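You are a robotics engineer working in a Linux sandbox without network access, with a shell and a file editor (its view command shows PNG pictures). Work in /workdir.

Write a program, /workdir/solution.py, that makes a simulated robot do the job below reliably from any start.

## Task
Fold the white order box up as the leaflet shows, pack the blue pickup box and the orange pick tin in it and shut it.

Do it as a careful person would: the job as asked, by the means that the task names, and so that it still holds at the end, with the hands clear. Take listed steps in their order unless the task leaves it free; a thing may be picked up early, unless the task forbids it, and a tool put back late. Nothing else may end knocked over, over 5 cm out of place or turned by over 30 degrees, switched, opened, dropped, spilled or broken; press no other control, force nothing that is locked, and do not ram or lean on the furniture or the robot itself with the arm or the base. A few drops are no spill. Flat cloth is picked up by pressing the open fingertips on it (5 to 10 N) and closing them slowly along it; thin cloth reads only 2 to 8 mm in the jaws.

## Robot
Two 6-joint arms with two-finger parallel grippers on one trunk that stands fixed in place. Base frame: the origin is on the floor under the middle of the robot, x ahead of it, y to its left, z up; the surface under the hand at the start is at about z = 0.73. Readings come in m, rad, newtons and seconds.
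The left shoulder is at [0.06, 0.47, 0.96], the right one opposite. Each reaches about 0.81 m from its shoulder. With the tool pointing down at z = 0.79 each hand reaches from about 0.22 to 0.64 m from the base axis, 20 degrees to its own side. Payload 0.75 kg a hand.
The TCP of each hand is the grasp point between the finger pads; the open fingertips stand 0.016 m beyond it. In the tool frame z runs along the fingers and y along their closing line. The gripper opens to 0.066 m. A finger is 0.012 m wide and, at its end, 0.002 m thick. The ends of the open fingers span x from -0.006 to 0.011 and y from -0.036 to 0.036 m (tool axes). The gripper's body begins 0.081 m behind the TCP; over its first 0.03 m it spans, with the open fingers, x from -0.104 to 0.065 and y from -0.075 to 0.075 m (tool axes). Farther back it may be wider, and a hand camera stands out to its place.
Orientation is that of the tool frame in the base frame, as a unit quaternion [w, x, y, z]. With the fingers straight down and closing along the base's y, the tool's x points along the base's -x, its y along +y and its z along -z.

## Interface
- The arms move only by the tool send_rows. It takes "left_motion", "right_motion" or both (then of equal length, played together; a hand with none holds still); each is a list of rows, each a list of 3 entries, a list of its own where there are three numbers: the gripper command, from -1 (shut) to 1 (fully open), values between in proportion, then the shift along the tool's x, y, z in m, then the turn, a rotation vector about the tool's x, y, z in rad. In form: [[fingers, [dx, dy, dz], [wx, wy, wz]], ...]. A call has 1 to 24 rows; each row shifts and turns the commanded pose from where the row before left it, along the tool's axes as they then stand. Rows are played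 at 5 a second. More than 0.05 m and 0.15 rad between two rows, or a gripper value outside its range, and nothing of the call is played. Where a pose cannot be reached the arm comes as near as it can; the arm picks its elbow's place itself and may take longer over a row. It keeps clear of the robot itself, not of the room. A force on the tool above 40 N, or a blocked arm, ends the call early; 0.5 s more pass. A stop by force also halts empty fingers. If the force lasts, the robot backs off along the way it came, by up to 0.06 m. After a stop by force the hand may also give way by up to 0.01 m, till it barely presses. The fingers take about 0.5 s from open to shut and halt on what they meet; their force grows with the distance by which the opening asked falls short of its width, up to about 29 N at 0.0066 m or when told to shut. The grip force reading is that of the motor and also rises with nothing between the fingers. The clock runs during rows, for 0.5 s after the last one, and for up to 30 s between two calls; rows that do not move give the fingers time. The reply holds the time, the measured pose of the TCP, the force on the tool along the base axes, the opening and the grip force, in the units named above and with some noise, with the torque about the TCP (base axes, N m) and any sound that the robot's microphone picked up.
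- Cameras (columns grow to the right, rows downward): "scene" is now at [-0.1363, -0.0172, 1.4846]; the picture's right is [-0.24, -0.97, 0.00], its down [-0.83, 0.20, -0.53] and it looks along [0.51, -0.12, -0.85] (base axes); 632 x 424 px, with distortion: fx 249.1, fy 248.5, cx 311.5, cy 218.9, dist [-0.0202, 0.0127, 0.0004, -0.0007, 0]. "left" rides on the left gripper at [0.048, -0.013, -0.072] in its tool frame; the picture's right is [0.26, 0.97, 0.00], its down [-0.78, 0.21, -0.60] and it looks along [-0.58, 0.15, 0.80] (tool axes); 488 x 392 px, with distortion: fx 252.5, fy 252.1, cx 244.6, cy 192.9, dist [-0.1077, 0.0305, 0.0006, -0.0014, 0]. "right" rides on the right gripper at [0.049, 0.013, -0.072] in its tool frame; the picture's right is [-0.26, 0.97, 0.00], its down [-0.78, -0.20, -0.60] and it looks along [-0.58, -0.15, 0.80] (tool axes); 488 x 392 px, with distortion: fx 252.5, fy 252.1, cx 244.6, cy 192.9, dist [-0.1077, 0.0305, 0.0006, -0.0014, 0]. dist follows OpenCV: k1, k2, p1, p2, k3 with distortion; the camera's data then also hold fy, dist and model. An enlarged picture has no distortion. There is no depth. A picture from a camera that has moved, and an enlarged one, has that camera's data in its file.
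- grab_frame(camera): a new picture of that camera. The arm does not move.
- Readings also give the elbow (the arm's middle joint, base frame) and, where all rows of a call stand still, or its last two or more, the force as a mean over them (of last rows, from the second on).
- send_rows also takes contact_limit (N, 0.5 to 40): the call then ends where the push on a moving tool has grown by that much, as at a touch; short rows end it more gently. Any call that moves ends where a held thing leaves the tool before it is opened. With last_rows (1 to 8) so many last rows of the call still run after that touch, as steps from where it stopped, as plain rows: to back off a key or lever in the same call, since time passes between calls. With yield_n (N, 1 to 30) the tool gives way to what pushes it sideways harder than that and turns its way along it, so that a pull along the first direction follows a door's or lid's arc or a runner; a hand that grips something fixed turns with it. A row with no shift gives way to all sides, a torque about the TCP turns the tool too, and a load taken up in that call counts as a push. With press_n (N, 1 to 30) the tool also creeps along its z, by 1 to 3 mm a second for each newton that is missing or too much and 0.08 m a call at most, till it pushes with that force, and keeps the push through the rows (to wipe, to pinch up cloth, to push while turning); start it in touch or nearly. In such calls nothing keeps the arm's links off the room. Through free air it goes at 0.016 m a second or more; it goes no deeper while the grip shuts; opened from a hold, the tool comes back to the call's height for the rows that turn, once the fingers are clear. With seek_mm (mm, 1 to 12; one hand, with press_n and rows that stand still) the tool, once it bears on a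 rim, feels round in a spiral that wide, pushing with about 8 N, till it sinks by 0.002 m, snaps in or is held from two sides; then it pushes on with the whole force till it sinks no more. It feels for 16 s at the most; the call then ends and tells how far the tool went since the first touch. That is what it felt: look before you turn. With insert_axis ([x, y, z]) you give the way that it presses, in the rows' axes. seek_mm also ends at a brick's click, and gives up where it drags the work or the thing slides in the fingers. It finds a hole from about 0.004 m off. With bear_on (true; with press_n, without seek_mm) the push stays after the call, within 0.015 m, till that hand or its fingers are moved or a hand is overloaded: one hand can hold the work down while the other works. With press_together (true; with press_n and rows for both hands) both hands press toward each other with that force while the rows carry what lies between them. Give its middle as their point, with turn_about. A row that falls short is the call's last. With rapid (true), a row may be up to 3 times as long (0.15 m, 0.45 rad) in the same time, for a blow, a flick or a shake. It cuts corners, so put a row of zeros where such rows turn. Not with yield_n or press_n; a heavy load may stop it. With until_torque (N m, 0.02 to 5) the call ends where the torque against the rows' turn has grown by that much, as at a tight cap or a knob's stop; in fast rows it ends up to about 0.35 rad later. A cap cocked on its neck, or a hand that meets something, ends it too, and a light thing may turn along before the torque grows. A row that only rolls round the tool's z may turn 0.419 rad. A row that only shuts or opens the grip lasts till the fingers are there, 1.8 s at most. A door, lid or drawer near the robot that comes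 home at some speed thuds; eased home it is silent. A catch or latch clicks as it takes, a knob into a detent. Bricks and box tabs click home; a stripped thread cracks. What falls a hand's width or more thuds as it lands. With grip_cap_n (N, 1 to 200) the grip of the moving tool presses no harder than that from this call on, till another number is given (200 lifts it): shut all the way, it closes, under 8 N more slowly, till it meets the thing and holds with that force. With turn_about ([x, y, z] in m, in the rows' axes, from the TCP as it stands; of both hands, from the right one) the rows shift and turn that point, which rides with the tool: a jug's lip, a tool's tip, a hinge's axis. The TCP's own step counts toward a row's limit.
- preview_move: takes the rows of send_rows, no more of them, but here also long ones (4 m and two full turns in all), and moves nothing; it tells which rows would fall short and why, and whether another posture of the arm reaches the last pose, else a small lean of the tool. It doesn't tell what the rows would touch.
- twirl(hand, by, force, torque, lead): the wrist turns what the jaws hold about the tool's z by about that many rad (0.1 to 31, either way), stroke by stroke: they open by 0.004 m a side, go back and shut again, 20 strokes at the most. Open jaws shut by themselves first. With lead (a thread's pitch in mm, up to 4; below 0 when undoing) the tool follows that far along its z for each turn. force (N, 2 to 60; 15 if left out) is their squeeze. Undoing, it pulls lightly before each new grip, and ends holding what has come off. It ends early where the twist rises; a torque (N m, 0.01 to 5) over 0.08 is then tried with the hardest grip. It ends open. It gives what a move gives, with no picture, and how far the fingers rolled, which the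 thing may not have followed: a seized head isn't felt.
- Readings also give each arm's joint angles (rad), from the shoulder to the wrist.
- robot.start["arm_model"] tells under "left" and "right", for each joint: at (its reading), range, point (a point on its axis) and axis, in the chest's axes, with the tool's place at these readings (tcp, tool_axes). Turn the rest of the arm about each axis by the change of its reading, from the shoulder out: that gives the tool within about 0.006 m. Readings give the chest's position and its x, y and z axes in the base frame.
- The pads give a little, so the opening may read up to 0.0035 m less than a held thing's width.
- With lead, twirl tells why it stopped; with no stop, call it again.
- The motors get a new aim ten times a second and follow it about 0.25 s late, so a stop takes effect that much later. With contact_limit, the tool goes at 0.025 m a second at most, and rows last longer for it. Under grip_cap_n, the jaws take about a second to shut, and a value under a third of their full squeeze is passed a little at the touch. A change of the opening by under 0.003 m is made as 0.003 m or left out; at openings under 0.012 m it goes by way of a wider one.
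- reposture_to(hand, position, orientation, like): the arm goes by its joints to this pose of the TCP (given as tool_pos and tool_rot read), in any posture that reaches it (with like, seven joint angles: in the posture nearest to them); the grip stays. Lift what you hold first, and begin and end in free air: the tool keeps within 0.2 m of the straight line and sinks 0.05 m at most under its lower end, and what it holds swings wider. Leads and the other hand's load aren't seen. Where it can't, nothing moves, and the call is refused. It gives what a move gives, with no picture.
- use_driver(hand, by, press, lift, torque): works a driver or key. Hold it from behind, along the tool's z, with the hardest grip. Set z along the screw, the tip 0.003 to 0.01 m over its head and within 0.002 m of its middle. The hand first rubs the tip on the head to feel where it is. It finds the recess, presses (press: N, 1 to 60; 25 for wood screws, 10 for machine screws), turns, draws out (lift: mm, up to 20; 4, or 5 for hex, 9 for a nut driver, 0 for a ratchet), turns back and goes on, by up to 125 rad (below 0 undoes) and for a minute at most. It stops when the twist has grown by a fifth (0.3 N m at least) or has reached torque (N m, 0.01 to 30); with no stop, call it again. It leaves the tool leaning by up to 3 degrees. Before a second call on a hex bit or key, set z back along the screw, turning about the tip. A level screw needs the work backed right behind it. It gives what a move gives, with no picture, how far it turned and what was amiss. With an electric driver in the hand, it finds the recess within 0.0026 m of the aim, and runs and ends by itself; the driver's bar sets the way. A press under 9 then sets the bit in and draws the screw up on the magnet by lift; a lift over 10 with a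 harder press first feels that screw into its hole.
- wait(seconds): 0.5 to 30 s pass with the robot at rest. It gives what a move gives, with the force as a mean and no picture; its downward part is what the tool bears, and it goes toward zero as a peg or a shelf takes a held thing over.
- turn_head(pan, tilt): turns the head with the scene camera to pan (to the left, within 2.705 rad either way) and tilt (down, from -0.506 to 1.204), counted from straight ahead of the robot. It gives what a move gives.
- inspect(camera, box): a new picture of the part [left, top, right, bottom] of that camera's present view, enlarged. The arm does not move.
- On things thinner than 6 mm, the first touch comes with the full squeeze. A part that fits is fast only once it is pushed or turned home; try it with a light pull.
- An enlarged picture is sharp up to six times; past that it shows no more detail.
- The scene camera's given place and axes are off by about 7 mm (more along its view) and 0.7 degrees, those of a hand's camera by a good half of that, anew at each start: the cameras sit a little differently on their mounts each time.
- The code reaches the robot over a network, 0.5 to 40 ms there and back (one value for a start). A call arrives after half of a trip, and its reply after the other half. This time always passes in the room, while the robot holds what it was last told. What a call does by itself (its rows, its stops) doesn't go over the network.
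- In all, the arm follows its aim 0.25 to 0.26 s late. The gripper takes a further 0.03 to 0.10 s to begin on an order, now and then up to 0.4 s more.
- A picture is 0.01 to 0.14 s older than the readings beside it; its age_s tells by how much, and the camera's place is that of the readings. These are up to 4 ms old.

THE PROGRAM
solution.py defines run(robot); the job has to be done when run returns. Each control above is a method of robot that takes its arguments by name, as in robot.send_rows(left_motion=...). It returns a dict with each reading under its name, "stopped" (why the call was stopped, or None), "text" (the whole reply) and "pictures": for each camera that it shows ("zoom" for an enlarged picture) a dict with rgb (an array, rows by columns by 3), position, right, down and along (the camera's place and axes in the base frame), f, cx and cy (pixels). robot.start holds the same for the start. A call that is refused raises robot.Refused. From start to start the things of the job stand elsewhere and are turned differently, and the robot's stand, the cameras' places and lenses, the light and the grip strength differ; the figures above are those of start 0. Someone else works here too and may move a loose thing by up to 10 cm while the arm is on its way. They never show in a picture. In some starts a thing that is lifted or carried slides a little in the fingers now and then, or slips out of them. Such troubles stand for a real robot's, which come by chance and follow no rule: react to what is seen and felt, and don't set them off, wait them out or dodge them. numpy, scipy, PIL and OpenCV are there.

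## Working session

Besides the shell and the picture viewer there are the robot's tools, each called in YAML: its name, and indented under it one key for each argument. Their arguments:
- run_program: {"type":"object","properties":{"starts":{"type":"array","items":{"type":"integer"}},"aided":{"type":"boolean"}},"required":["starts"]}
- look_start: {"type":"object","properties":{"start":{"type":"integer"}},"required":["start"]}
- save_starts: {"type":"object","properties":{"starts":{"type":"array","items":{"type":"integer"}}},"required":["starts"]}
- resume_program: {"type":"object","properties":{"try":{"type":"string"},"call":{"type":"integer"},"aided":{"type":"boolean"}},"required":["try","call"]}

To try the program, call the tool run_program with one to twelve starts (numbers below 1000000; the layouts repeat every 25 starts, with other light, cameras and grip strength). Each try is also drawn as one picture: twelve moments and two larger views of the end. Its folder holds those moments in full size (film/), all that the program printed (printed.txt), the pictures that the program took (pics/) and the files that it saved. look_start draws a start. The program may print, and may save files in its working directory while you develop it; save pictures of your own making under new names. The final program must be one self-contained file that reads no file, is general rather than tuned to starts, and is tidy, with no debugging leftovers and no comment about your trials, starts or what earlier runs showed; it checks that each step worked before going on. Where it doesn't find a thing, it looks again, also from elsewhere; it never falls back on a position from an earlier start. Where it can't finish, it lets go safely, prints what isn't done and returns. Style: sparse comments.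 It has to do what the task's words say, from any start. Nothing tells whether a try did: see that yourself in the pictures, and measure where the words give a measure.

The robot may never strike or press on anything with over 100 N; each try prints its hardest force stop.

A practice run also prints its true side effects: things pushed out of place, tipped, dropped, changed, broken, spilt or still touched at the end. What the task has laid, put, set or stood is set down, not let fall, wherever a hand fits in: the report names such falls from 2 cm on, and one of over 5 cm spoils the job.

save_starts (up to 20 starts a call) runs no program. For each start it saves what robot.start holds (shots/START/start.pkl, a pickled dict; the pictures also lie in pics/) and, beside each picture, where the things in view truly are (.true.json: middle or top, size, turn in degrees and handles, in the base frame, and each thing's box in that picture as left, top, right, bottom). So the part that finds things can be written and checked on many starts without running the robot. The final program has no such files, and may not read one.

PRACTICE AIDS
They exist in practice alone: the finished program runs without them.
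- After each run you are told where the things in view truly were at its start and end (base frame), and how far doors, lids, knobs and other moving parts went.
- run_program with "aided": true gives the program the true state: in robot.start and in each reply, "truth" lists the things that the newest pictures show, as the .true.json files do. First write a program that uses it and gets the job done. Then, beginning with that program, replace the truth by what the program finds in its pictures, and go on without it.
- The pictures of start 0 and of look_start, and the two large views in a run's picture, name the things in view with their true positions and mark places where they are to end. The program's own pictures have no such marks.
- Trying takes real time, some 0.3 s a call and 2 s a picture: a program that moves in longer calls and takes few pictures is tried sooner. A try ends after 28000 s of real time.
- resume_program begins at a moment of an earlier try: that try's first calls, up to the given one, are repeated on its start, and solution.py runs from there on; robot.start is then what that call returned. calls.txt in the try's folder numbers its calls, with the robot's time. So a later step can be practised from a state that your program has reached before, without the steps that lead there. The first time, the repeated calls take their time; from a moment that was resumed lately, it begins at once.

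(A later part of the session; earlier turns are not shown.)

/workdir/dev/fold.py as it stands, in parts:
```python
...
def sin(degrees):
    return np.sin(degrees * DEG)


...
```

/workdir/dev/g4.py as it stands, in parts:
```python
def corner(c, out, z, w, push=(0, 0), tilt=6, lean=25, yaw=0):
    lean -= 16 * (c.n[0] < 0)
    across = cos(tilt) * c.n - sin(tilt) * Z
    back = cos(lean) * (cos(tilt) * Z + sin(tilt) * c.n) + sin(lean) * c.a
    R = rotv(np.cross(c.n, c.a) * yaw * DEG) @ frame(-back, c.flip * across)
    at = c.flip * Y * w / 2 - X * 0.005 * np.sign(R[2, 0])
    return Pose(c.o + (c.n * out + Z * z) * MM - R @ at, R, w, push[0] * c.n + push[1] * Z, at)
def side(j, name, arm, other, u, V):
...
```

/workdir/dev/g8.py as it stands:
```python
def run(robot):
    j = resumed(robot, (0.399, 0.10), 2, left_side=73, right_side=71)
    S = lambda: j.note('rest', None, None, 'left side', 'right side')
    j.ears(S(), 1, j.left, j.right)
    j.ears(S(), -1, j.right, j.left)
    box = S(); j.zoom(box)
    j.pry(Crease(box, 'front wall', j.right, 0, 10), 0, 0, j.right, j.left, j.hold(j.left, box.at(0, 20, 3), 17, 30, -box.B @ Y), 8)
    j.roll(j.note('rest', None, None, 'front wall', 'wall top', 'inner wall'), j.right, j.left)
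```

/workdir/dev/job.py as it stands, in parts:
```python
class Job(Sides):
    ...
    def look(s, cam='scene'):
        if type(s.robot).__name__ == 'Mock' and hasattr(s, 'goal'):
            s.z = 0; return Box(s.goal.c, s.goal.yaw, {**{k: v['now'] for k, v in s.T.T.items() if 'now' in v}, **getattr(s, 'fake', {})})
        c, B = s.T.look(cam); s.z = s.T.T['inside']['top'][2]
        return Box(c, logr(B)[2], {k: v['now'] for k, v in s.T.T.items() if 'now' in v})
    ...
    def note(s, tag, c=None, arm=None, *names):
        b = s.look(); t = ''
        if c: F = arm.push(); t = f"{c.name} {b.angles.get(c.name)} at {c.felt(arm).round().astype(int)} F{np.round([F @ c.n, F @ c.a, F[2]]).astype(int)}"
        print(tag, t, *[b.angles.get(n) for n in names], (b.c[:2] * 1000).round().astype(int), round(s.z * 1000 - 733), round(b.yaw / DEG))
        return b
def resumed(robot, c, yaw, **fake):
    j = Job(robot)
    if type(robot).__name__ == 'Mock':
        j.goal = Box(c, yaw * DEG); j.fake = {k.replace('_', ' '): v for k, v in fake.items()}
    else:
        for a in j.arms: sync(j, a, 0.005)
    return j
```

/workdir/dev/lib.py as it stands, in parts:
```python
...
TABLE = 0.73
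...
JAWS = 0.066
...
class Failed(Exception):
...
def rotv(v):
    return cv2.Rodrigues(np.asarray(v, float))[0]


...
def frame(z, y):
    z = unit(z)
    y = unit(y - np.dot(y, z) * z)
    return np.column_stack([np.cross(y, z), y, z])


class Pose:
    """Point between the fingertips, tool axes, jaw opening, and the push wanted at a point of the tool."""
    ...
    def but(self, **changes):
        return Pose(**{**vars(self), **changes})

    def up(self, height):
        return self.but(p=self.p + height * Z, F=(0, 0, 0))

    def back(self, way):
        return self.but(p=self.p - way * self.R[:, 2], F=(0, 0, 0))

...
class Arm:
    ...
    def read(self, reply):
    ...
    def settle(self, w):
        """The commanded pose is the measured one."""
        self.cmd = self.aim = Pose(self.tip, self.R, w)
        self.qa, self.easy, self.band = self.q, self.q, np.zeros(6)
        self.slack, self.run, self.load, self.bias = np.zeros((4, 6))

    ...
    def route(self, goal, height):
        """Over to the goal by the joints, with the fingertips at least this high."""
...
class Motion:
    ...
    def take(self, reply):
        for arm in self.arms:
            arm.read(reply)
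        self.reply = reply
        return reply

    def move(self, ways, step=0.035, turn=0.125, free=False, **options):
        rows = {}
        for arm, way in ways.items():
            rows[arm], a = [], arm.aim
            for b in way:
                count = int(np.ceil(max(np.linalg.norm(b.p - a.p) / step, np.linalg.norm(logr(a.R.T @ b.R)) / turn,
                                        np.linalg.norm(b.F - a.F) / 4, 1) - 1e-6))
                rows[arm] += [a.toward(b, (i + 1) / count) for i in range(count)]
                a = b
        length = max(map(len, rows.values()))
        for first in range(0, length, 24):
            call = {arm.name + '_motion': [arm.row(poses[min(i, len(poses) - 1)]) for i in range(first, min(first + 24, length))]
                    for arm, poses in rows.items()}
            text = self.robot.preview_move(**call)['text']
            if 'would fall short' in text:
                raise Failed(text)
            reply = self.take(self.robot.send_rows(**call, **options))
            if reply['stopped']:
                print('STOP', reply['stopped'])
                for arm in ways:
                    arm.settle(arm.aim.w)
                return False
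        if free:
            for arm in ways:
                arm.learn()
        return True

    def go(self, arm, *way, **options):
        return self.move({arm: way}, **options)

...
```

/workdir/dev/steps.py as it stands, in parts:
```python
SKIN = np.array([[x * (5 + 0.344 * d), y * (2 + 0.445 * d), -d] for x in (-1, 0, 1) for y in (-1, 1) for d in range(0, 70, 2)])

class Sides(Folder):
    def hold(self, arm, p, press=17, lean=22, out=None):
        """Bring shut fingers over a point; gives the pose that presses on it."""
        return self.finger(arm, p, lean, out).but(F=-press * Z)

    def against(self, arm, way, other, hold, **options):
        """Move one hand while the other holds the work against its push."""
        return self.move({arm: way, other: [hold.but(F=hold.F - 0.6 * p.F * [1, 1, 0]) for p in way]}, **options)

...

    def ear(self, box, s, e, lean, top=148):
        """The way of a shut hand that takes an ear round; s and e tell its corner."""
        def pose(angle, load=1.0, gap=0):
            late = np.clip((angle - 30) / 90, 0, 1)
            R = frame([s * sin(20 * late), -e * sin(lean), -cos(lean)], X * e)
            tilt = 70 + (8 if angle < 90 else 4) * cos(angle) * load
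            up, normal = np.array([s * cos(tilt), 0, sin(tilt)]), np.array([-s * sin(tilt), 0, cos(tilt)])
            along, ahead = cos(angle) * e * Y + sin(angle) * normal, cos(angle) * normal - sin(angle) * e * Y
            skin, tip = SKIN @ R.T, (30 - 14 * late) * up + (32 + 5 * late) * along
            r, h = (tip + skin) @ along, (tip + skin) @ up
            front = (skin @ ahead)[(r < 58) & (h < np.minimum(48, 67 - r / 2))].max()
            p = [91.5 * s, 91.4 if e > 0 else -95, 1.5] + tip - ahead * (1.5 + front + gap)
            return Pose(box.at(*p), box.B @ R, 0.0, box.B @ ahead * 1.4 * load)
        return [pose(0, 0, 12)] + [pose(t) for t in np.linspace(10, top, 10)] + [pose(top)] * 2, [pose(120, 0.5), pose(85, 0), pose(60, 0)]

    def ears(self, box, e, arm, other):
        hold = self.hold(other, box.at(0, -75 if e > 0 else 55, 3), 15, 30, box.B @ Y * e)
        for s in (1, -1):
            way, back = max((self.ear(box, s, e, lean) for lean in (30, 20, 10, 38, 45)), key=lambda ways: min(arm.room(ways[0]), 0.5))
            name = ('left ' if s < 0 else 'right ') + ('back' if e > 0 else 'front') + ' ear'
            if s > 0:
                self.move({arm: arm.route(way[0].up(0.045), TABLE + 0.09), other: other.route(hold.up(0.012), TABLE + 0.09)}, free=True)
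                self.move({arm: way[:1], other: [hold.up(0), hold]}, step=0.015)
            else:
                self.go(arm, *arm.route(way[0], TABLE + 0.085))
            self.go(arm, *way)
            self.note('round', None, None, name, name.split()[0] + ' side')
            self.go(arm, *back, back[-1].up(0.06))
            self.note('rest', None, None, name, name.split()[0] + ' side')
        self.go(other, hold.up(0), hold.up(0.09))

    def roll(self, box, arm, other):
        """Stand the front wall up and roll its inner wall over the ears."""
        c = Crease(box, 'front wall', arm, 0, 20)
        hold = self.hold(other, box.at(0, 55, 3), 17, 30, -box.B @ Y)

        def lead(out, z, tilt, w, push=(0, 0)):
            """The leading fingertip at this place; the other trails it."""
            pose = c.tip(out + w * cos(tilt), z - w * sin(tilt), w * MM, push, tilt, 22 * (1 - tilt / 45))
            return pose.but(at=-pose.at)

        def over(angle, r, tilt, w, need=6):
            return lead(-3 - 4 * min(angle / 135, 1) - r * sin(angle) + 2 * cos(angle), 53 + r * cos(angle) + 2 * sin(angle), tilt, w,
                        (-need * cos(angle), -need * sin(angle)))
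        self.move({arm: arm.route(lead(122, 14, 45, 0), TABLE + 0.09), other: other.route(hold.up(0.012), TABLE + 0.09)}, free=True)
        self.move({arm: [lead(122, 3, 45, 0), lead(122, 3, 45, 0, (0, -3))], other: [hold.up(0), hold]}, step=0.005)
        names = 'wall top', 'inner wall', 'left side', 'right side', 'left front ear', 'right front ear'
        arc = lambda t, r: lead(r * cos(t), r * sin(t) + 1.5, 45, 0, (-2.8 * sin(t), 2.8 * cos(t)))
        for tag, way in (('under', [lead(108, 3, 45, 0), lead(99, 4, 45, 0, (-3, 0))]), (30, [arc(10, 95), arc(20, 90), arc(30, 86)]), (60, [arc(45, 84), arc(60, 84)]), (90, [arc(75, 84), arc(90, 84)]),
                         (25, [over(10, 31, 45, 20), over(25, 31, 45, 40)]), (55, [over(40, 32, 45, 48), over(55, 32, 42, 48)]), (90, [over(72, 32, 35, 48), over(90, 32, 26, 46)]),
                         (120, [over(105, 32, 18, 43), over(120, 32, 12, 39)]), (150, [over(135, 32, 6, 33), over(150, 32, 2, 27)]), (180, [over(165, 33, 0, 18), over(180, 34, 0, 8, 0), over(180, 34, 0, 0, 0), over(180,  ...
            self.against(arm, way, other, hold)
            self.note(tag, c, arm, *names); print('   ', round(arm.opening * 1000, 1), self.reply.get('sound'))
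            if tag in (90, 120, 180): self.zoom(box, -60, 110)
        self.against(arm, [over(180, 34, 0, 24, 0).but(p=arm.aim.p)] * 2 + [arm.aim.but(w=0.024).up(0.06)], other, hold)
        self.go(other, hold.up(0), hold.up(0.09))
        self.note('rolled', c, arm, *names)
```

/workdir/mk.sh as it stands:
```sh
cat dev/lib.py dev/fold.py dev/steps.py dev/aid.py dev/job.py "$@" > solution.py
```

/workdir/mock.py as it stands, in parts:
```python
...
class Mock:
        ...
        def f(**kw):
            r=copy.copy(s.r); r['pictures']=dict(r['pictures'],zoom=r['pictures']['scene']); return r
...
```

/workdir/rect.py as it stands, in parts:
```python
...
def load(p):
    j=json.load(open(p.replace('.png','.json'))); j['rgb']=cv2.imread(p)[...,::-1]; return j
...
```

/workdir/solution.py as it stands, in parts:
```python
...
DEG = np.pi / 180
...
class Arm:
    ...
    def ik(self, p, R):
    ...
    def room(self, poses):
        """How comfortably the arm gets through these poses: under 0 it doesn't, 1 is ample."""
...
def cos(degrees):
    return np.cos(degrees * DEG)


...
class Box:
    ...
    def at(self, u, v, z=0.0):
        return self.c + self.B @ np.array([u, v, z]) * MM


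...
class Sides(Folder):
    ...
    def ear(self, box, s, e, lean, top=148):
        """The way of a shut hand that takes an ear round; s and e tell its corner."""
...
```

resume_program:
  try: "037_start10"
  call: 110
  aided: true

```text
start 10: the program ran to its end; ended at 166 s after 113 calls; force stops 1, the hardest at 47 N; side effects: none; picture: runs/040_start10/film.png
truly, at the start (base frame, m): white order box middle [0.447, 0.113, 0.731], turned 2.0 degrees; blue pickup box middle [0.499, -0.257, 0.749], turned -179.0 degrees; white order box inside top [0.447, 0.115, 0.733], turned 2.0 degrees; orange pick tin middle [0.501, -0.17, 0.747], turned 173.0 degrees; white order box left side middle [0.33, 0.109, 0.731], turned to 0.0 degrees (shut 90.0, open 0.0); white order box inner wall middle [0.453, -0.065, 0.731], turned to 0.0 degrees (shut 90.0, open 0.0); order board middle [0.5, -0.215, 0.734], turned 178.0 degrees; white order box wall top middle [0.452, -0.037, 0.731], turned to -0.0 degrees (shut 90.0, open 0.0); white order box left front ear middle [0.335, -0.013, 0.731], turned to -0.0 degrees (shut 90.0, open 0.0); white order box left back ear middle [0.326, 0.23, 0.731], turned to 0.0 degrees (shut 90.0, open 0.0); white order box front wall middle [0.451, -0.009, 0.731], turned to -0.0 degrees (shut 90.0, open 0.0); white order box back wall middle [0.443, 0.235, 0.731], turned to -0.0 degrees (shut 90.0, open 0.0); white order box right front ear middle [0.568, -0.005, 0.731], turned to -0.0 degrees (shut 90.0, open 0.0); white order box left lid wing middle [0.332, 0.351, 0.731], turned to 0.0 degrees (shut 90.0, open 0.0); white order box right side middle [0.564, 0.117, 0.731], turned to 0.0 degrees (shut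 90.0, open 0.0); white order box lid middle [0.438, 0.351, 0.731], turned to 0.0 degrees (shut 90.0, open 0.0)
truly, at the end (base frame, m): white order box middle [0.434, 0.07, 0.732], turned 2.0 degrees; blue pickup box middle [0.505, -0.256, 0.749], turned 178.0 degrees; white order box inside top [0.434, 0.072, 0.733], turned 2.0 degrees; orange pick tin middle [0.504, -0.182, 0.747], turned 175.0 degrees; white order box right back ear middle [0.508, 0.173, 0.766], turned to 76.4 degrees (shut 90.0, open 0.0); white order box front wall middle [0.439, -0.052, 0.732], turned to 0.0 degrees (shut 90.0, open 0.0); white order box back wall middle [0.429, 0.192, 0.731], turned to -0.0 degrees (shut 90.0, open 0.0); white order box wall top middle [0.44, -0.08, 0.732], turned to 0.2 degrees (shut 90.0, open 0.0); white order box right front ear middle [0.541, -0.048, 0.754], turned to -1.0 degrees (shut 90.0, open 0.0); white order box left back ear middle [0.337, 0.187, 0.757], turned to 14.7 degrees (shut 90.0, open 0.0); white order box left front ear middle [0.34, -0.056, 0.756], turned to 0.6 degrees (shut 90.0, open 0.0); white order box inner wall middle [0.441, -0.108, 0.732], turned to -0.0 degrees (shut 90.0, open 0.0); white order box right side middle [0.536, 0.074, 0.754], turned to 64.5 degrees (shut 90.0, open 0.0); white order box left side middle [0.335, 0.066, 0.756], turned to 73.0 degrees (shut 90.0, open 0.0); white order box lid middle [0.425, 0.308, 0.731], turned to 0.0 degrees (shut 90.0, open 0.0); white order box right lid wing middle [0.531, 0.316, 0.732], turned to 1.3 degrees (shut 90.0, open 0.0)
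truly, parts that move: white order box left side turns from 90 (shut) to 0 (open) degrees: 0 at the start, 0 to 95.4 on the way, 73 at the end; white order box inner wall turns from 90 (shut) to 0 (open) degrees: 0 at the start, 0 to 0 on the way, -0 at the end; white order box wall top turns from 90 (shut) to 0 (open) degrees: -0 at the start, -0 to 0.2 on the way, 0.2 at the end; white order box left front ear turns from 90 (shut) to 0 (open) degrees: -0 at the start, -1.1 to 0.6 on the way, 0.6 at the end; white order box left back ear turns from 90 (shut) to 0 (open) degrees: 0 at the start, -0.9 to 31.2 on the way, 14.7 at the end; white order box front wall turns from 90 (shut) to 0 (open) degrees: -0 at the start, -0 to 0.5 on the way, 0 at the end; white order box back wall turns from 90 (shut) to 0 (open) degrees: -0 at the start, -1.1 to -0 on the way, -0 at the end; white order box right front ear turns from 90 (shut) to 0 (open) degrees: -0 at the start, -1.1 to -0 on the way, -1 at the end
rest  None None [397  98] 0 2
round  149.1 64.5 [400 101] 0 2
rest  76.5 64.5 [400 101] 0 2
STOP stopped in row 11 (left hand): the force on the tool passed its limit at 47 N (the readings are from after the stop); the commanded pose is now the measured one
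round  31.2 95.3 [425  79] 0 1
rest  14.7 73.6 [433  72] 0 2
rest  73.6 64.5 [433  72] 0 2
round  -1.0 64.5 [433  72] 0 2
rest  -1.0 64.5 [433  72] 0 2
round  0.6 73.0 [433  72] 0 2
rest  0.6 73.0 [433  72] 0 2
rest  73.0 64.5 [433  72] 0 2
engaged front wall 0.0 at [83 20] F[ -5  -3 -13] [433  73] 0 2
pried front wall 0.0 at [65 84] F[ -7  -3 -16] 0.2 -0.0 [433  72] 0 2
rest  0.0 0.2 -0.0 [433  72] 0 2
under front wall 0.0 at [89 20] F[-1  0 -8] 0.2 -0.0 73.0 64.5 0.6 -1.0 [434  72] 0 2
    0.0 None
30 front wall 0.0 at [66 59] F[-1  0 -7] 0.2 -0.0 73.0 64.5 0.6 -1.0 [434  72] 0 2
    0.0 None
60 front wall 0.0 at [35 89] F[-1  0 -6] 0.2 -0.0 73.0 64.5 0.6 -1.0 [434  72] 0 2
    0.0 None
90 front wall 0.0 at [ -7 101] F[-1  1 -5] 0.2 -0.0 73.0 64.5 0.6 -1.0 [434  72] 0 2
    0.0 None
25 front wall 0.0 at [ 1 66] F[-2  0 -6] 0.2 -0.0 73.0 64.5 0.6 -1.0 [434  72] 0 2
    40.0 None
55 front wall 0.0 at [ 1 46] F[-3 -1 -7] 0.2 -0.0 73.0 64.5 0.6 -1.0 [434  72] 0 2
    48.0 None
90 front wall 0.0 at [ 9 36] F[ 0  2 -4] 0.2 -0.0 73.0 64.5 0.6 -1.0 [434  72] 0 2
    45.0 None
120 front wall 0.0 at [17 33] F[-2  1 -8] 0.2 -0.0 73.0 64.5 0.6 -1.0 [434  72] 0 2
    39.3 None
150 front wall 0.0 at [22 33] F[-1  3 -9] 0.2 -0.0 73.0 64.5 0.6 -1.0 [434  72] 0 2
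    27.1 None
180 front wall 0.0 at [-9 39] F[ -1   3 -10] 0.2 -0.0 73.0 64.5 0.6 -1.0 [434  72] 0 2
    0.0 None
rolled front wall 0.0 at [ 6 98] F[ -2   3 -11] 0.2 -0.0 73.0 64.5 0.6 -1.0 [434  72] 0 2
```

```bash
cd /workdir; sed -n 108,132p runs/040_start10/calls.txt | tr '\n' ';'; ls runs/040_start10/film; python - <<'E'
import runpy,pickle,numpy as np
g=runpy.run_path('solution.py'); globals().update(g)
st=pickle.load(open('shots/10/start.pkl','rb'))
class R: start=st
j=Sides(R); a=j.left
b=Box((0.397,0.098),2*DEG)
for lean in (30,20,10):
    w,_=j.ear(b,-1,1,lean)
    print(lean,round(a.room(w),2))
for p in w: print(((p.p-b.c)@b.B*1000).round(), a.ik(p.p,p.R)[0].round(2))
E
```

```text
108 85.7 s send_rows;109 85.8 s preview_move;110 86.7 s send_rows;111 87.5 s reposture_to;112 88.2 s reposture_to;113 88.3 s grab_frame;114 88.3 s preview_move;115 92.7 s send_rows;116 92.7 s preview_move;117 94.2 s send_rows;118 94.3 s preview_move;119 97.4 s send_rows;120 97.5 s grab_frame;121 97.5 s preview_move;122 99.0 s send_rows;123 99.1 s grab_frame;124 99.1 s preview_move;125 102.5 s send_rows;126 102.5 s preview_move;127 105.2 s send_rows;128 105.2 s grab_frame;129 105.2 s preview_move;130 106.8 s send_rows;131 106.8 s grab_frame;132 106.8 s preview_move;00_86s.png
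01_97s.png
02_105s.png
03_116s.png
04_125s.png
05_135s.png
06_144s.png
07_153s.png
08_155s.png
09_159s.png
10_161s.png
11_166s.png
30 -0.9
20 -0.4
10 -0.0
[-133.  123.   18.] [-0.83  0.32  2.33 -0.31  0.37  0.99]
[-108.  126.   29.] [-0.76  0.32  2.27 -0.29  0.44  1.03]
[-100.  128.   30.] [-0.74  0.32  2.25 -0.28  0.46  1.04]
[-93. 130.  30.] [-0.7   0.34  2.21 -0.32  0.52  1.11]
[-82. 126.  31.] [-0.66  0.38  2.13 -0.35  0.62  1.17]
[-73. 118.  32.] [-0.64  0.43  2.04 -0.36  0.72  1.19]
[-66. 105.  33.] [-0.64  0.48  1.95 -0.37  0.81  1.19]
[-64.  92.  32.] [-0.64  0.53  1.86 -0.39  0.89  1.19]
[-65.  80.  30.] [-0.65  0.58  1.79 -0.41  0.96  1.18]
[-69.  71.  28.] [-0.67  0.6   1.77 -0.42  0.96  1.17]
[-76.  63.  26.] [-0.7   0.6   1.77 -0.43  0.95  1.15]
[-76.  63.  26.] [-0.7   0.6   1.77 -0.43  0.95  1.15]
[-76.  63.  26.] [-0.7   0.6   1.77 -0.43  0.95  1.15]
```

View /workdir/runs/040_start10/film.png

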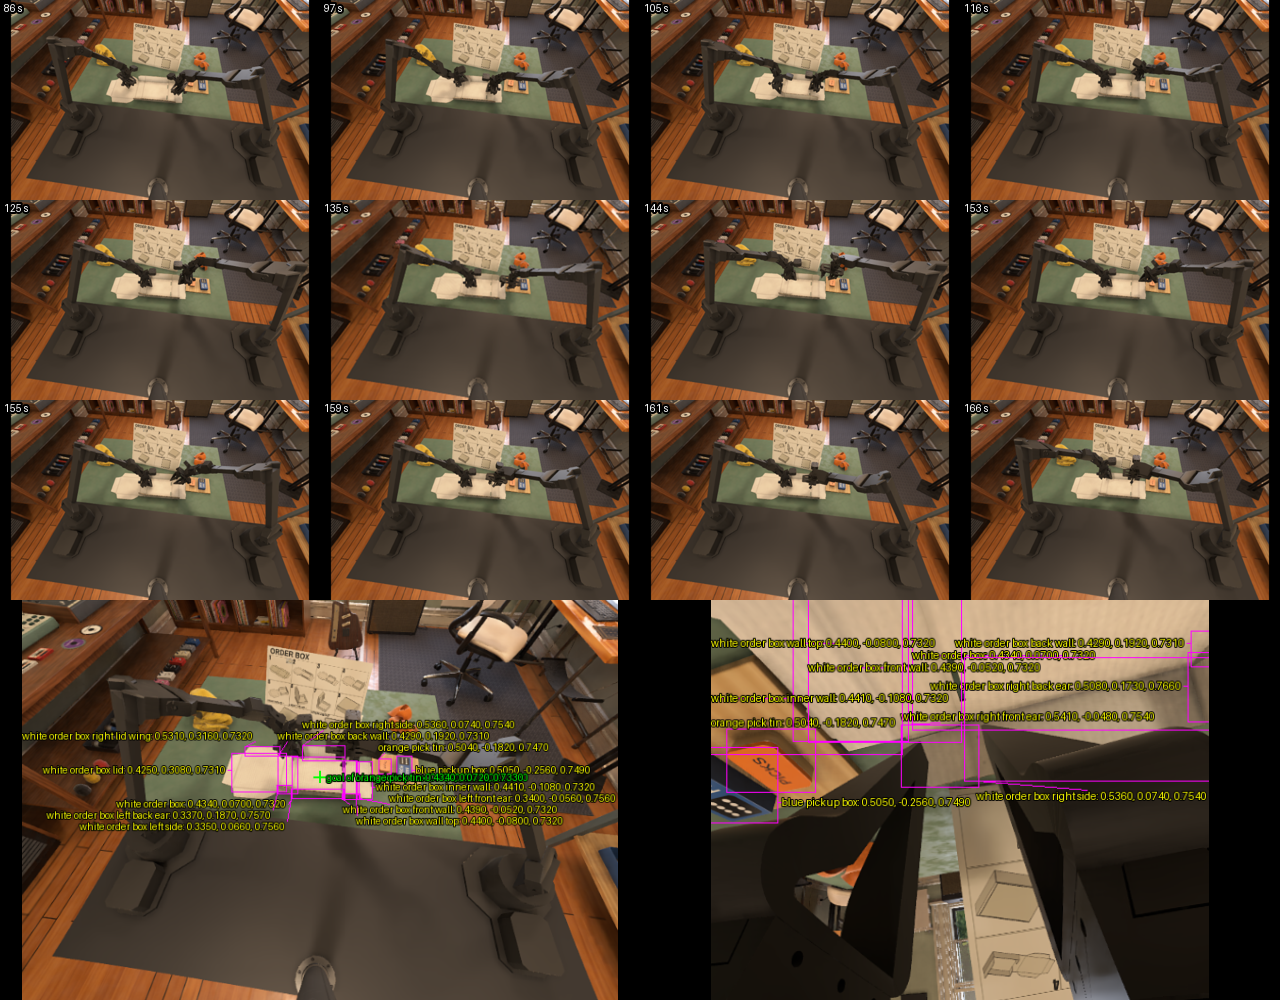

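```bash
cd /workdir; python - <<'E'
s=open('/workdir/dev/lib.py').read()
s=s.replace("""                print('STOP', reply['stopped'])
                for arm in ways:
                    arm.settle(arm.aim.w)
                return False""","""                for arm in self.arms:
                    arm.settle(arm.aim.w)
                raise Failed(reply['stopped'])""")
open('/workdir/dev/lib.py','w').write(s)
s=open('/workdir/dev/steps.py').read()
i=s.index("            skin, tip = SKIN"); k=s.index("            return Pose(box.at(*p), box.B @ R")
s=s[:i]+'''            skin, tip = SKIN @ R.T, (28 - 12 * late) * up + 30 * along
            for _ in range(3):
                points = tip + skin
                points = points[(points @ along < 58) & (points @ up < np.minimum(48, 67 - points @ along / 2))]
                touch = points[np.argmax(points @ (ahead - 0.15 * along))]
                tip = tip + along * (46 - 5 * late - touch @ along) * 0.8
            p = [91.5 * s, 91.4 if e > 0 else -95, 1.5] + tip - ahead * (1.5 + touch @ ahead + gap)
'''+s[k:]
s=s.replace("tilt = 70 + (8 if angle < 90 else 4) * cos(angle) * load","tilt = 71 + (12 if angle < 90 else 6) * cos(angle) * load")
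open('/workdir/dev/steps.py','w').write(s)
s=open('/workdir/dev/job.py').read()
s+="""def guarded(f):
    def run(robot):
        try: f(robot)
        except Failed as e:
            import traceback
            print('FAILED', str(e)[:230], [f'{x.name}:{x.lineno}' for x in traceback.extract_tb(e.__traceback__)][1:-1])
    return run
"""
open('/workdir/dev/job.py','w').write(s)
E
sed -i 's/^def run(robot):/@guarded\ndef run(robot):/' dev/g8.py
sh mk.sh dev/g8.py; python mock.py 10 | grep -E "UNR|TOO|Err|FAIL";  python - <<'E'
import runpy,pickle,numpy as np
g=runpy.run_path('/workdir/solution.py'); globals().update(g)
st=pickle.load(open('/workdir/shots/10/start.pkl','rb'))
class R: start=st
j=Sides(R); a=j.left
b=Box((0.397,0.098),2*DEG)
for lean in (10,30):
    w,_=j.ear(b,-1,1,lean)
    print(lean,round(a.room(w),2), *[((p.p-b.c)@b.B*1000).round() for p in w])
E
```

```text
UNR HANDS 15 ['ears:382'] 0.027
10 -0.02 [-130.  145.   18.] [-100.  144.   29.] [-89. 141.  30.] [-82. 135.  30.] [-80. 126.  29.] [-82. 117.  27.] [-59. 103.  34.] [-63.  92.  32.] [-62.  79.  31.] [-68.  70.  29.] [-76.  62.  26.] [-76.  62.  26.] [-76.  62.  26.]
30 -0.94 [-129.  137.   18.] [-99. 138.  29.] [-88. 135.  30.] [-81. 128.  30.] [-78. 118.  29.] [-60. 111.  33.] [-60. 100.  33.] [-58.  88.  33.] [-62.  78.  31.] [-69.  69.  29.] [-77.  61.  26.] [-77.  61.  26.] [-77.  61.  26.]
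```

```bash
cd /workdir; python - <<'E'
s=open('/workdir/dev/steps.py').read()
s=s[s.index("class Sides"):]
i=s.index("    def ear(self"); k=s.index("    def ears(")
s=s[:i]+'''    def ear(self, box, s, e, lean, top=142):
        """The way of a shut hand that takes an ear round by its free end; s and e tell its corner."""
        def pose(angle, push=1.3):
            late = np.clip(angle / 90, 0, 1)
            R = frame([s * sin(20 * late), -e * sin(lean), -cos(lean)], X * e)
            r = (56 - 0.33 * lean) * (1 - late) + 38 * late
            p = box.at(s * (99.5 - r * sin(angle)), -1.8 + e * (93.2 + r * cos(angle)), 27)
            return Pose(p, box.B @ R, 0.0, box.B @ [-s * cos(angle), -e * sin(angle), 0] * push)
        return [pose(-36, 0)] + [pose(t) for t in np.linspace(-10, top, 11)] + [pose(top)] * 2, [pose(115, 0.5), pose(80, 0), pose(50, 0)]

'''+s[k:]
open('/workdir/dev/steps.py','w').write(s)
E
sh mk.sh dev/g8.py; python mock.py 10 | grep -E "UNR|TOO|Err|FAIL"
```

```text
UNR HANDS 15 ['ears:371'] 0.023
```

```bash
cd /workdir; sed -i 's/min(arm.room(ways\[0\]), 0.5))/min(arm.room(ways[0]), 0.3))/; s/box.at(0, -75 if e > 0 else 55, 3), 15, 30/box.at(8, -75 if e > 0 else 62, 3), 15, 32/' dev/steps.py; sh mk.sh dev/g8.py; python mock.py 10 | grep -E "UNR|TOO|Err|FAIL"
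```

```text
UNR HANDS 14 ['ears:371'] 0.026
```

resume_program:
  try: "037_start10"
  call: 110
  aided: true

```text
start 10: the program ran to its end; ended at 167 s after 113 calls; force stops 0; side effects: none; picture: runs/041_start10/film.png
truly, at the start (base frame, m): white order box middle [0.447, 0.113, 0.731], turned 2.0 degrees; blue pickup box middle [0.499, -0.257, 0.749], turned -179.0 degrees; white order box inside top [0.447, 0.115, 0.733], turned 2.0 degrees; orange pick tin middle [0.501, -0.17, 0.747], turned 173.0 degrees; white order box left side middle [0.33, 0.109, 0.731], turned to 0.0 degrees (shut 90.0, open 0.0); white order box inner wall middle [0.453, -0.065, 0.731], turned to 0.0 degrees (shut 90.0, open 0.0); order board middle [0.5, -0.215, 0.734], turned 178.0 degrees; white order box wall top middle [0.452, -0.037, 0.731], turned to -0.0 degrees (shut 90.0, open 0.0); white order box left front ear middle [0.335, -0.013, 0.731], turned to -0.0 degrees (shut 90.0, open 0.0); white order box left back ear middle [0.326, 0.23, 0.731], turned to 0.0 degrees (shut 90.0, open 0.0); white order box front wall middle [0.451, -0.009, 0.731], turned to -0.0 degrees (shut 90.0, open 0.0); white order box back wall middle [0.443, 0.235, 0.731], turned to -0.0 degrees (shut 90.0, open 0.0); white order box right front ear middle [0.568, -0.005, 0.731], turned to -0.0 degrees (shut 90.0, open 0.0); white order box left lid wing middle [0.332, 0.351, 0.731], turned to 0.0 degrees (shut 90.0, open 0.0); white order box right side middle [0.564, 0.117, 0.731], turned to 0.0 degrees (shut 90.0, open 0.0); white order box lid middle [0.438, 0.351, 0.731], turned to 0.0 degrees (shut 90.0, open 0.0)
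truly, at the end (base frame, m): white order box middle [0.402, 0.098, 0.732], turned 2.0 degrees; blue pickup box middle [0.499, -0.256, 0.749], turned -179.0 degrees; white order box inside top [0.402, 0.099, 0.733], turned 2.0 degrees; orange pick tin middle [0.502, -0.169, 0.747], turned 173.0 degrees; white order box left front ear middle [0.331, -0.003, 0.766], turned to 80.2 degrees (shut 90.0, open 0.0); white order box front wall middle [0.407, -0.024, 0.732], turned to 0.5 degrees (shut 90.0, open 0.0); white order box right front ear middle [0.481, -0.001, 0.766], turned to 73.8 degrees (shut 90.0, open 0.0); white order box wall top middle [0.408, -0.053, 0.732], turned to -0.1 degrees (shut 90.0, open 0.0); white order box right back ear middle [0.475, 0.202, 0.765], turned to 73.1 degrees (shut 90.0, open 0.0); white order box left back ear middle [0.322, 0.193, 0.765], turned to 78.6 degrees (shut 90.0, open 0.0); white order box back wall middle [0.397, 0.219, 0.731], turned to -0.0 degrees (shut 90.0, open 0.0); white order box inner wall middle [0.409, -0.08, 0.732], turned to 0.0 degrees (shut 90.0, open 0.0); white order box right side middle [0.503, 0.101, 0.755], turned to 66.6 degrees (shut 90.0, open 0.0); white order box left side middle [0.301, 0.094, 0.755], turned to 67.3 degrees (shut 90.0, open 0.0); white order box lid middle [0.393, 0.336, 0.731], turned to -0.0 degrees (shut 90.0, open 0.0); white order box right lid wing middle [0.499, 0.343, 0.732], turned to 1.3 degrees (shut 90.0, open 0.0)
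truly, parts that move: white order box left side turns from 90 (shut) to 0 (open) degrees: 0 at the start, 0 to 73.3 on the way, 67.3 at the end; white order box inner wall turns from 90 (shut) to 0 (open) degrees: 0 at the start, 0 to 0 on the way, 0 at the end; white order box wall top turns from 90 (shut) to 0 (open) degrees: -0 at the start, -0.1 to -0 on the way, -0.1 at the end; white order box left front ear turns from 90 (shut) to 0 (open) degrees: -0 at the start, -1 to 155.3 on the way, 80.2 at the end; white order box left back ear turns from 90 (shut) to 0 (open) degrees: 0 at the start, -0.9 to 152.5 on the way, 78.6 at the end; white order box front wall turns from 90 (shut) to 0 (open) degrees: -0 at the start, -0 to 0.5 on the way, 0.5 at the end; white order box back wall turns from 90 (shut) to 0 (open) degrees: -0 at the start, -0 to -0 on the way, -0 at the end; white order box right front ear turns from 90 (shut) to 0 (open) degrees: -0 at the start, -1.1 to 144.7 on the way, 73.8 at the end
rest  None None [397  98] 0 2
round  143.0 67.1 [399 101] 0 2
rest  73.1 67.1 [399 101] 0 2
round  152.5 67.2 [399 101] 0 2
rest  78.7 67.2 [399 101] 0 2
rest  67.2 67.1 [400 101] 0 2
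round  144.7 66.6 [401 100] 0 2
rest  73.8 66.6 [401 100] 0 2
round  155.3 67.4 [401 100] 0 2
rest  80.3 67.3 [401 100] 0 2
rest  67.3 66.6 [401 100] 0 2
engaged front wall 0.0 at [102   1] F[-8 -1 -2] [401 100] 0 2
pried front wall 0.5 at [64 61] F[1 2 3] -0.1 0.0 [401 100] 0 2
rest  0.5 -0.1 0.0 [402 100] 0 2
under front wall 0.5 at [92  3] F[2 2 3] -0.1 0.0 67.3 66.6 80.2 73.8 [402 100] 0 2
    0.0 None
30 front wall 0.5 at [69 43] F[3 2 4] -0.1 0.0 67.3 66.6 80.2 73.8 [402 100] 0 2
    0.0 None
60 front wall 0.5 at [35 73] F[3 2 3] -0.1 0.0 67.3 66.6 80.2 73.8 [402 100] 0 2
    0.0 None
90 front wall 0.5 at [-7 83] F[2 1 1] -0.1 0.0 67.3 66.6 80.2 73.8 [402 100] 0 2
    0.0 None
25 front wall 0.5 at [ 3 50] F[2 1 1] -0.1 0.0 67.3 66.6 80.2 73.8 [402 100] 0 2
    39.8 None
55 front wall 0.5 at [ 3 28] F[0 0 1] -0.1 0.0 67.3 66.6 80.2 73.8 [402  99] 0 2
    47.9 None
90 front wall 0.5 at [12 16] F[2 1 2] -0.1 0.0 67.3 66.6 80.2 73.8 [402  99] 0 2
    47.9 None
120 front wall 0.5 at [18 12] F[ 0 -1  2] -0.1 0.0 67.3 66.6 80.2 73.8 [402  99] 0 2
    38.9 None
150 front wall 0.5 at [22 10] F[1 0 3] -0.1 0.0 67.3 66.6 80.2 73.8 [402  99] 0 2
    26.8 None
180 front wall 0.5 at [-7 15] F[-1  0  2] -0.1 0.0 67.3 66.6 80.2 73.8 [402  99] 0 2
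    0.0 None
rolled front wall 0.5 at [ 4 75] F[2 2 6] -0.1 0.0 67.3 66.6 80.2 73.8 [402  99] 0 2
```

```bash
cd /workdir
grep -n grab_frame runs/041_start10/calls.txt | sed -n 14,24p | tr '\n' ';'; sed -n 150,165p runs/041_start10/calls.txt | tr '\n' ';'
python - <<'E'
s=open('/workdir/dev/steps.py').read()
k=s.index("    def roll(self")
s=s[:k]+'''    def tip_tray(self, box, arm, other):
        """Break in the front crease: the front wall is pinned and the tray is tipped by its near side."""
        hold = self.hold(other, box.at(0, -120, 3), 17, 30, box.B @ Y)
        R, hinge = frame(box.B @ [0, -sin(30), -cos(30)], box.B @ X), box.at(0, -98.3, 1.5)
        take = Pose(box.at(-92.5, 30, 31), R)

        def tipped(angle, w=0.0):
            Q = rotv(box.B @ X * angle * DEG)
            return Pose(hinge + Q @ (take.p - hinge), Q @ R, w, Q @ Z * 2.2 * (angle > 0))
        self.move({arm: arm.route(take.back(0.04), TABLE + 0.09), other: other.route(hold.up(0.012), TABLE + 0.09)}, free=True)
        self.move({arm: [take, take], other: [hold.up(0), hold]}, step=0.015)
        self.go(arm, *[take.but(w=w) for w in (0.04, 0.02, 0, 0, 0)])
        self.note('gripped %.1f' % (arm.opening * 1000), None, None, 'left side', 'front wall')
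        self.go(arm, *[tipped(t) for t in np.linspace(5, 38, 8)], tipped(38))
        self.note('tipped', None, None, 'left side', 'front wall', 'back wall')
        self.go(arm, *[tipped(t) for t in np.linspace(32, 0, 6)], *[take.but(w=w) for w in (0, 0.03, JAWS, JAWS)], take.back(0.06))
        self.go(other, hold.up(0), hold.up(0.06))

'''+s[k:]
open('/workdir/dev/steps.py','w').write(s)
E
cat > dev/g9.py <<'E'
@guarded
def run(robot):
    j = resumed(robot, (0.401, 0.10), 2)
    j.tip_tray(j.look(), j.left, j.right)
    j.roll(j.note('rest', None, None, 'front wall', 'wall top', 'inner wall'), j.right, j.left)
E
sh mk.sh dev/g9.py; python mock.py 10 | grep -E "UNR|TOO|Err|FAIL"
```

```text
104:104 77.1 s grab_frame;113:113 88.3 s grab_frame;120:120 96.9 s grab_frame;123:123 98.5 s grab_frame;128:128 104.3 s grab_frame;131:131 105.9 s grab_frame;134:134 108.0 s grab_frame;141:141 115.6 s grab_frame;144:144 117.3 s grab_frame;149:149 123.5 s grab_frame;152:152 125.1 s grab_frame;150 123.6 s preview_move;151 125.1 s send_rows;152 125.1 s grab_frame;153 125.2 s preview_move;154 127.1 s send_rows;155 127.2 s grab_frame;156 127.2 s grab_frame;157 127.2 s inspect;158 127.3 s preview_move;159 131.2 s send_rows;160 131.3 s preview_move;161 132.5 s send_rows;162 132.5 s preview_move;163 134.7 s send_rows;164 134.7 s preview_move;165 135.8 s send_rows;
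```

```bash
cd /workdir; ls; wc -l dev/*.py
```

```text
ana1.py
ana2.py
ana3.py
ana4.py
ana5.py
ana6.py
dev
log.pkl
mk.sh
mock.py
mont.py
pics
rect.py
runs
shots
solution.py
start0
top.py
v
   18 dev/a2.py
   10 dev/a3.py
   18 dev/a4.py
   22 dev/a5.py
   22 dev/aid.py
  139 dev/base.py
   14 dev/e1.py
   27 dev/e2.py
   37 dev/e3.py
   14 dev/e4.py
   26 dev/e5.py
   31 dev/e6.py
   27 dev/e7.py
   24 dev/e8.py
   20 dev/f1.py
   90 dev/fold.py
  126 dev/fold_old.py
   27 dev/g1.py
   43 dev/g2.py
   25 dev/g3.py
   46 dev/g4.py
   34 dev/g5.py
   10 dev/g6.py
   16 dev/g7.py
    9 dev/g8.py
    5 dev/g9.py
   28 dev/id1.py
   17 dev/id2.py
   36 dev/job.py
   24 dev/kin.py
  208 dev/lib.py
  122 dev/steps.py
 1315 total
```

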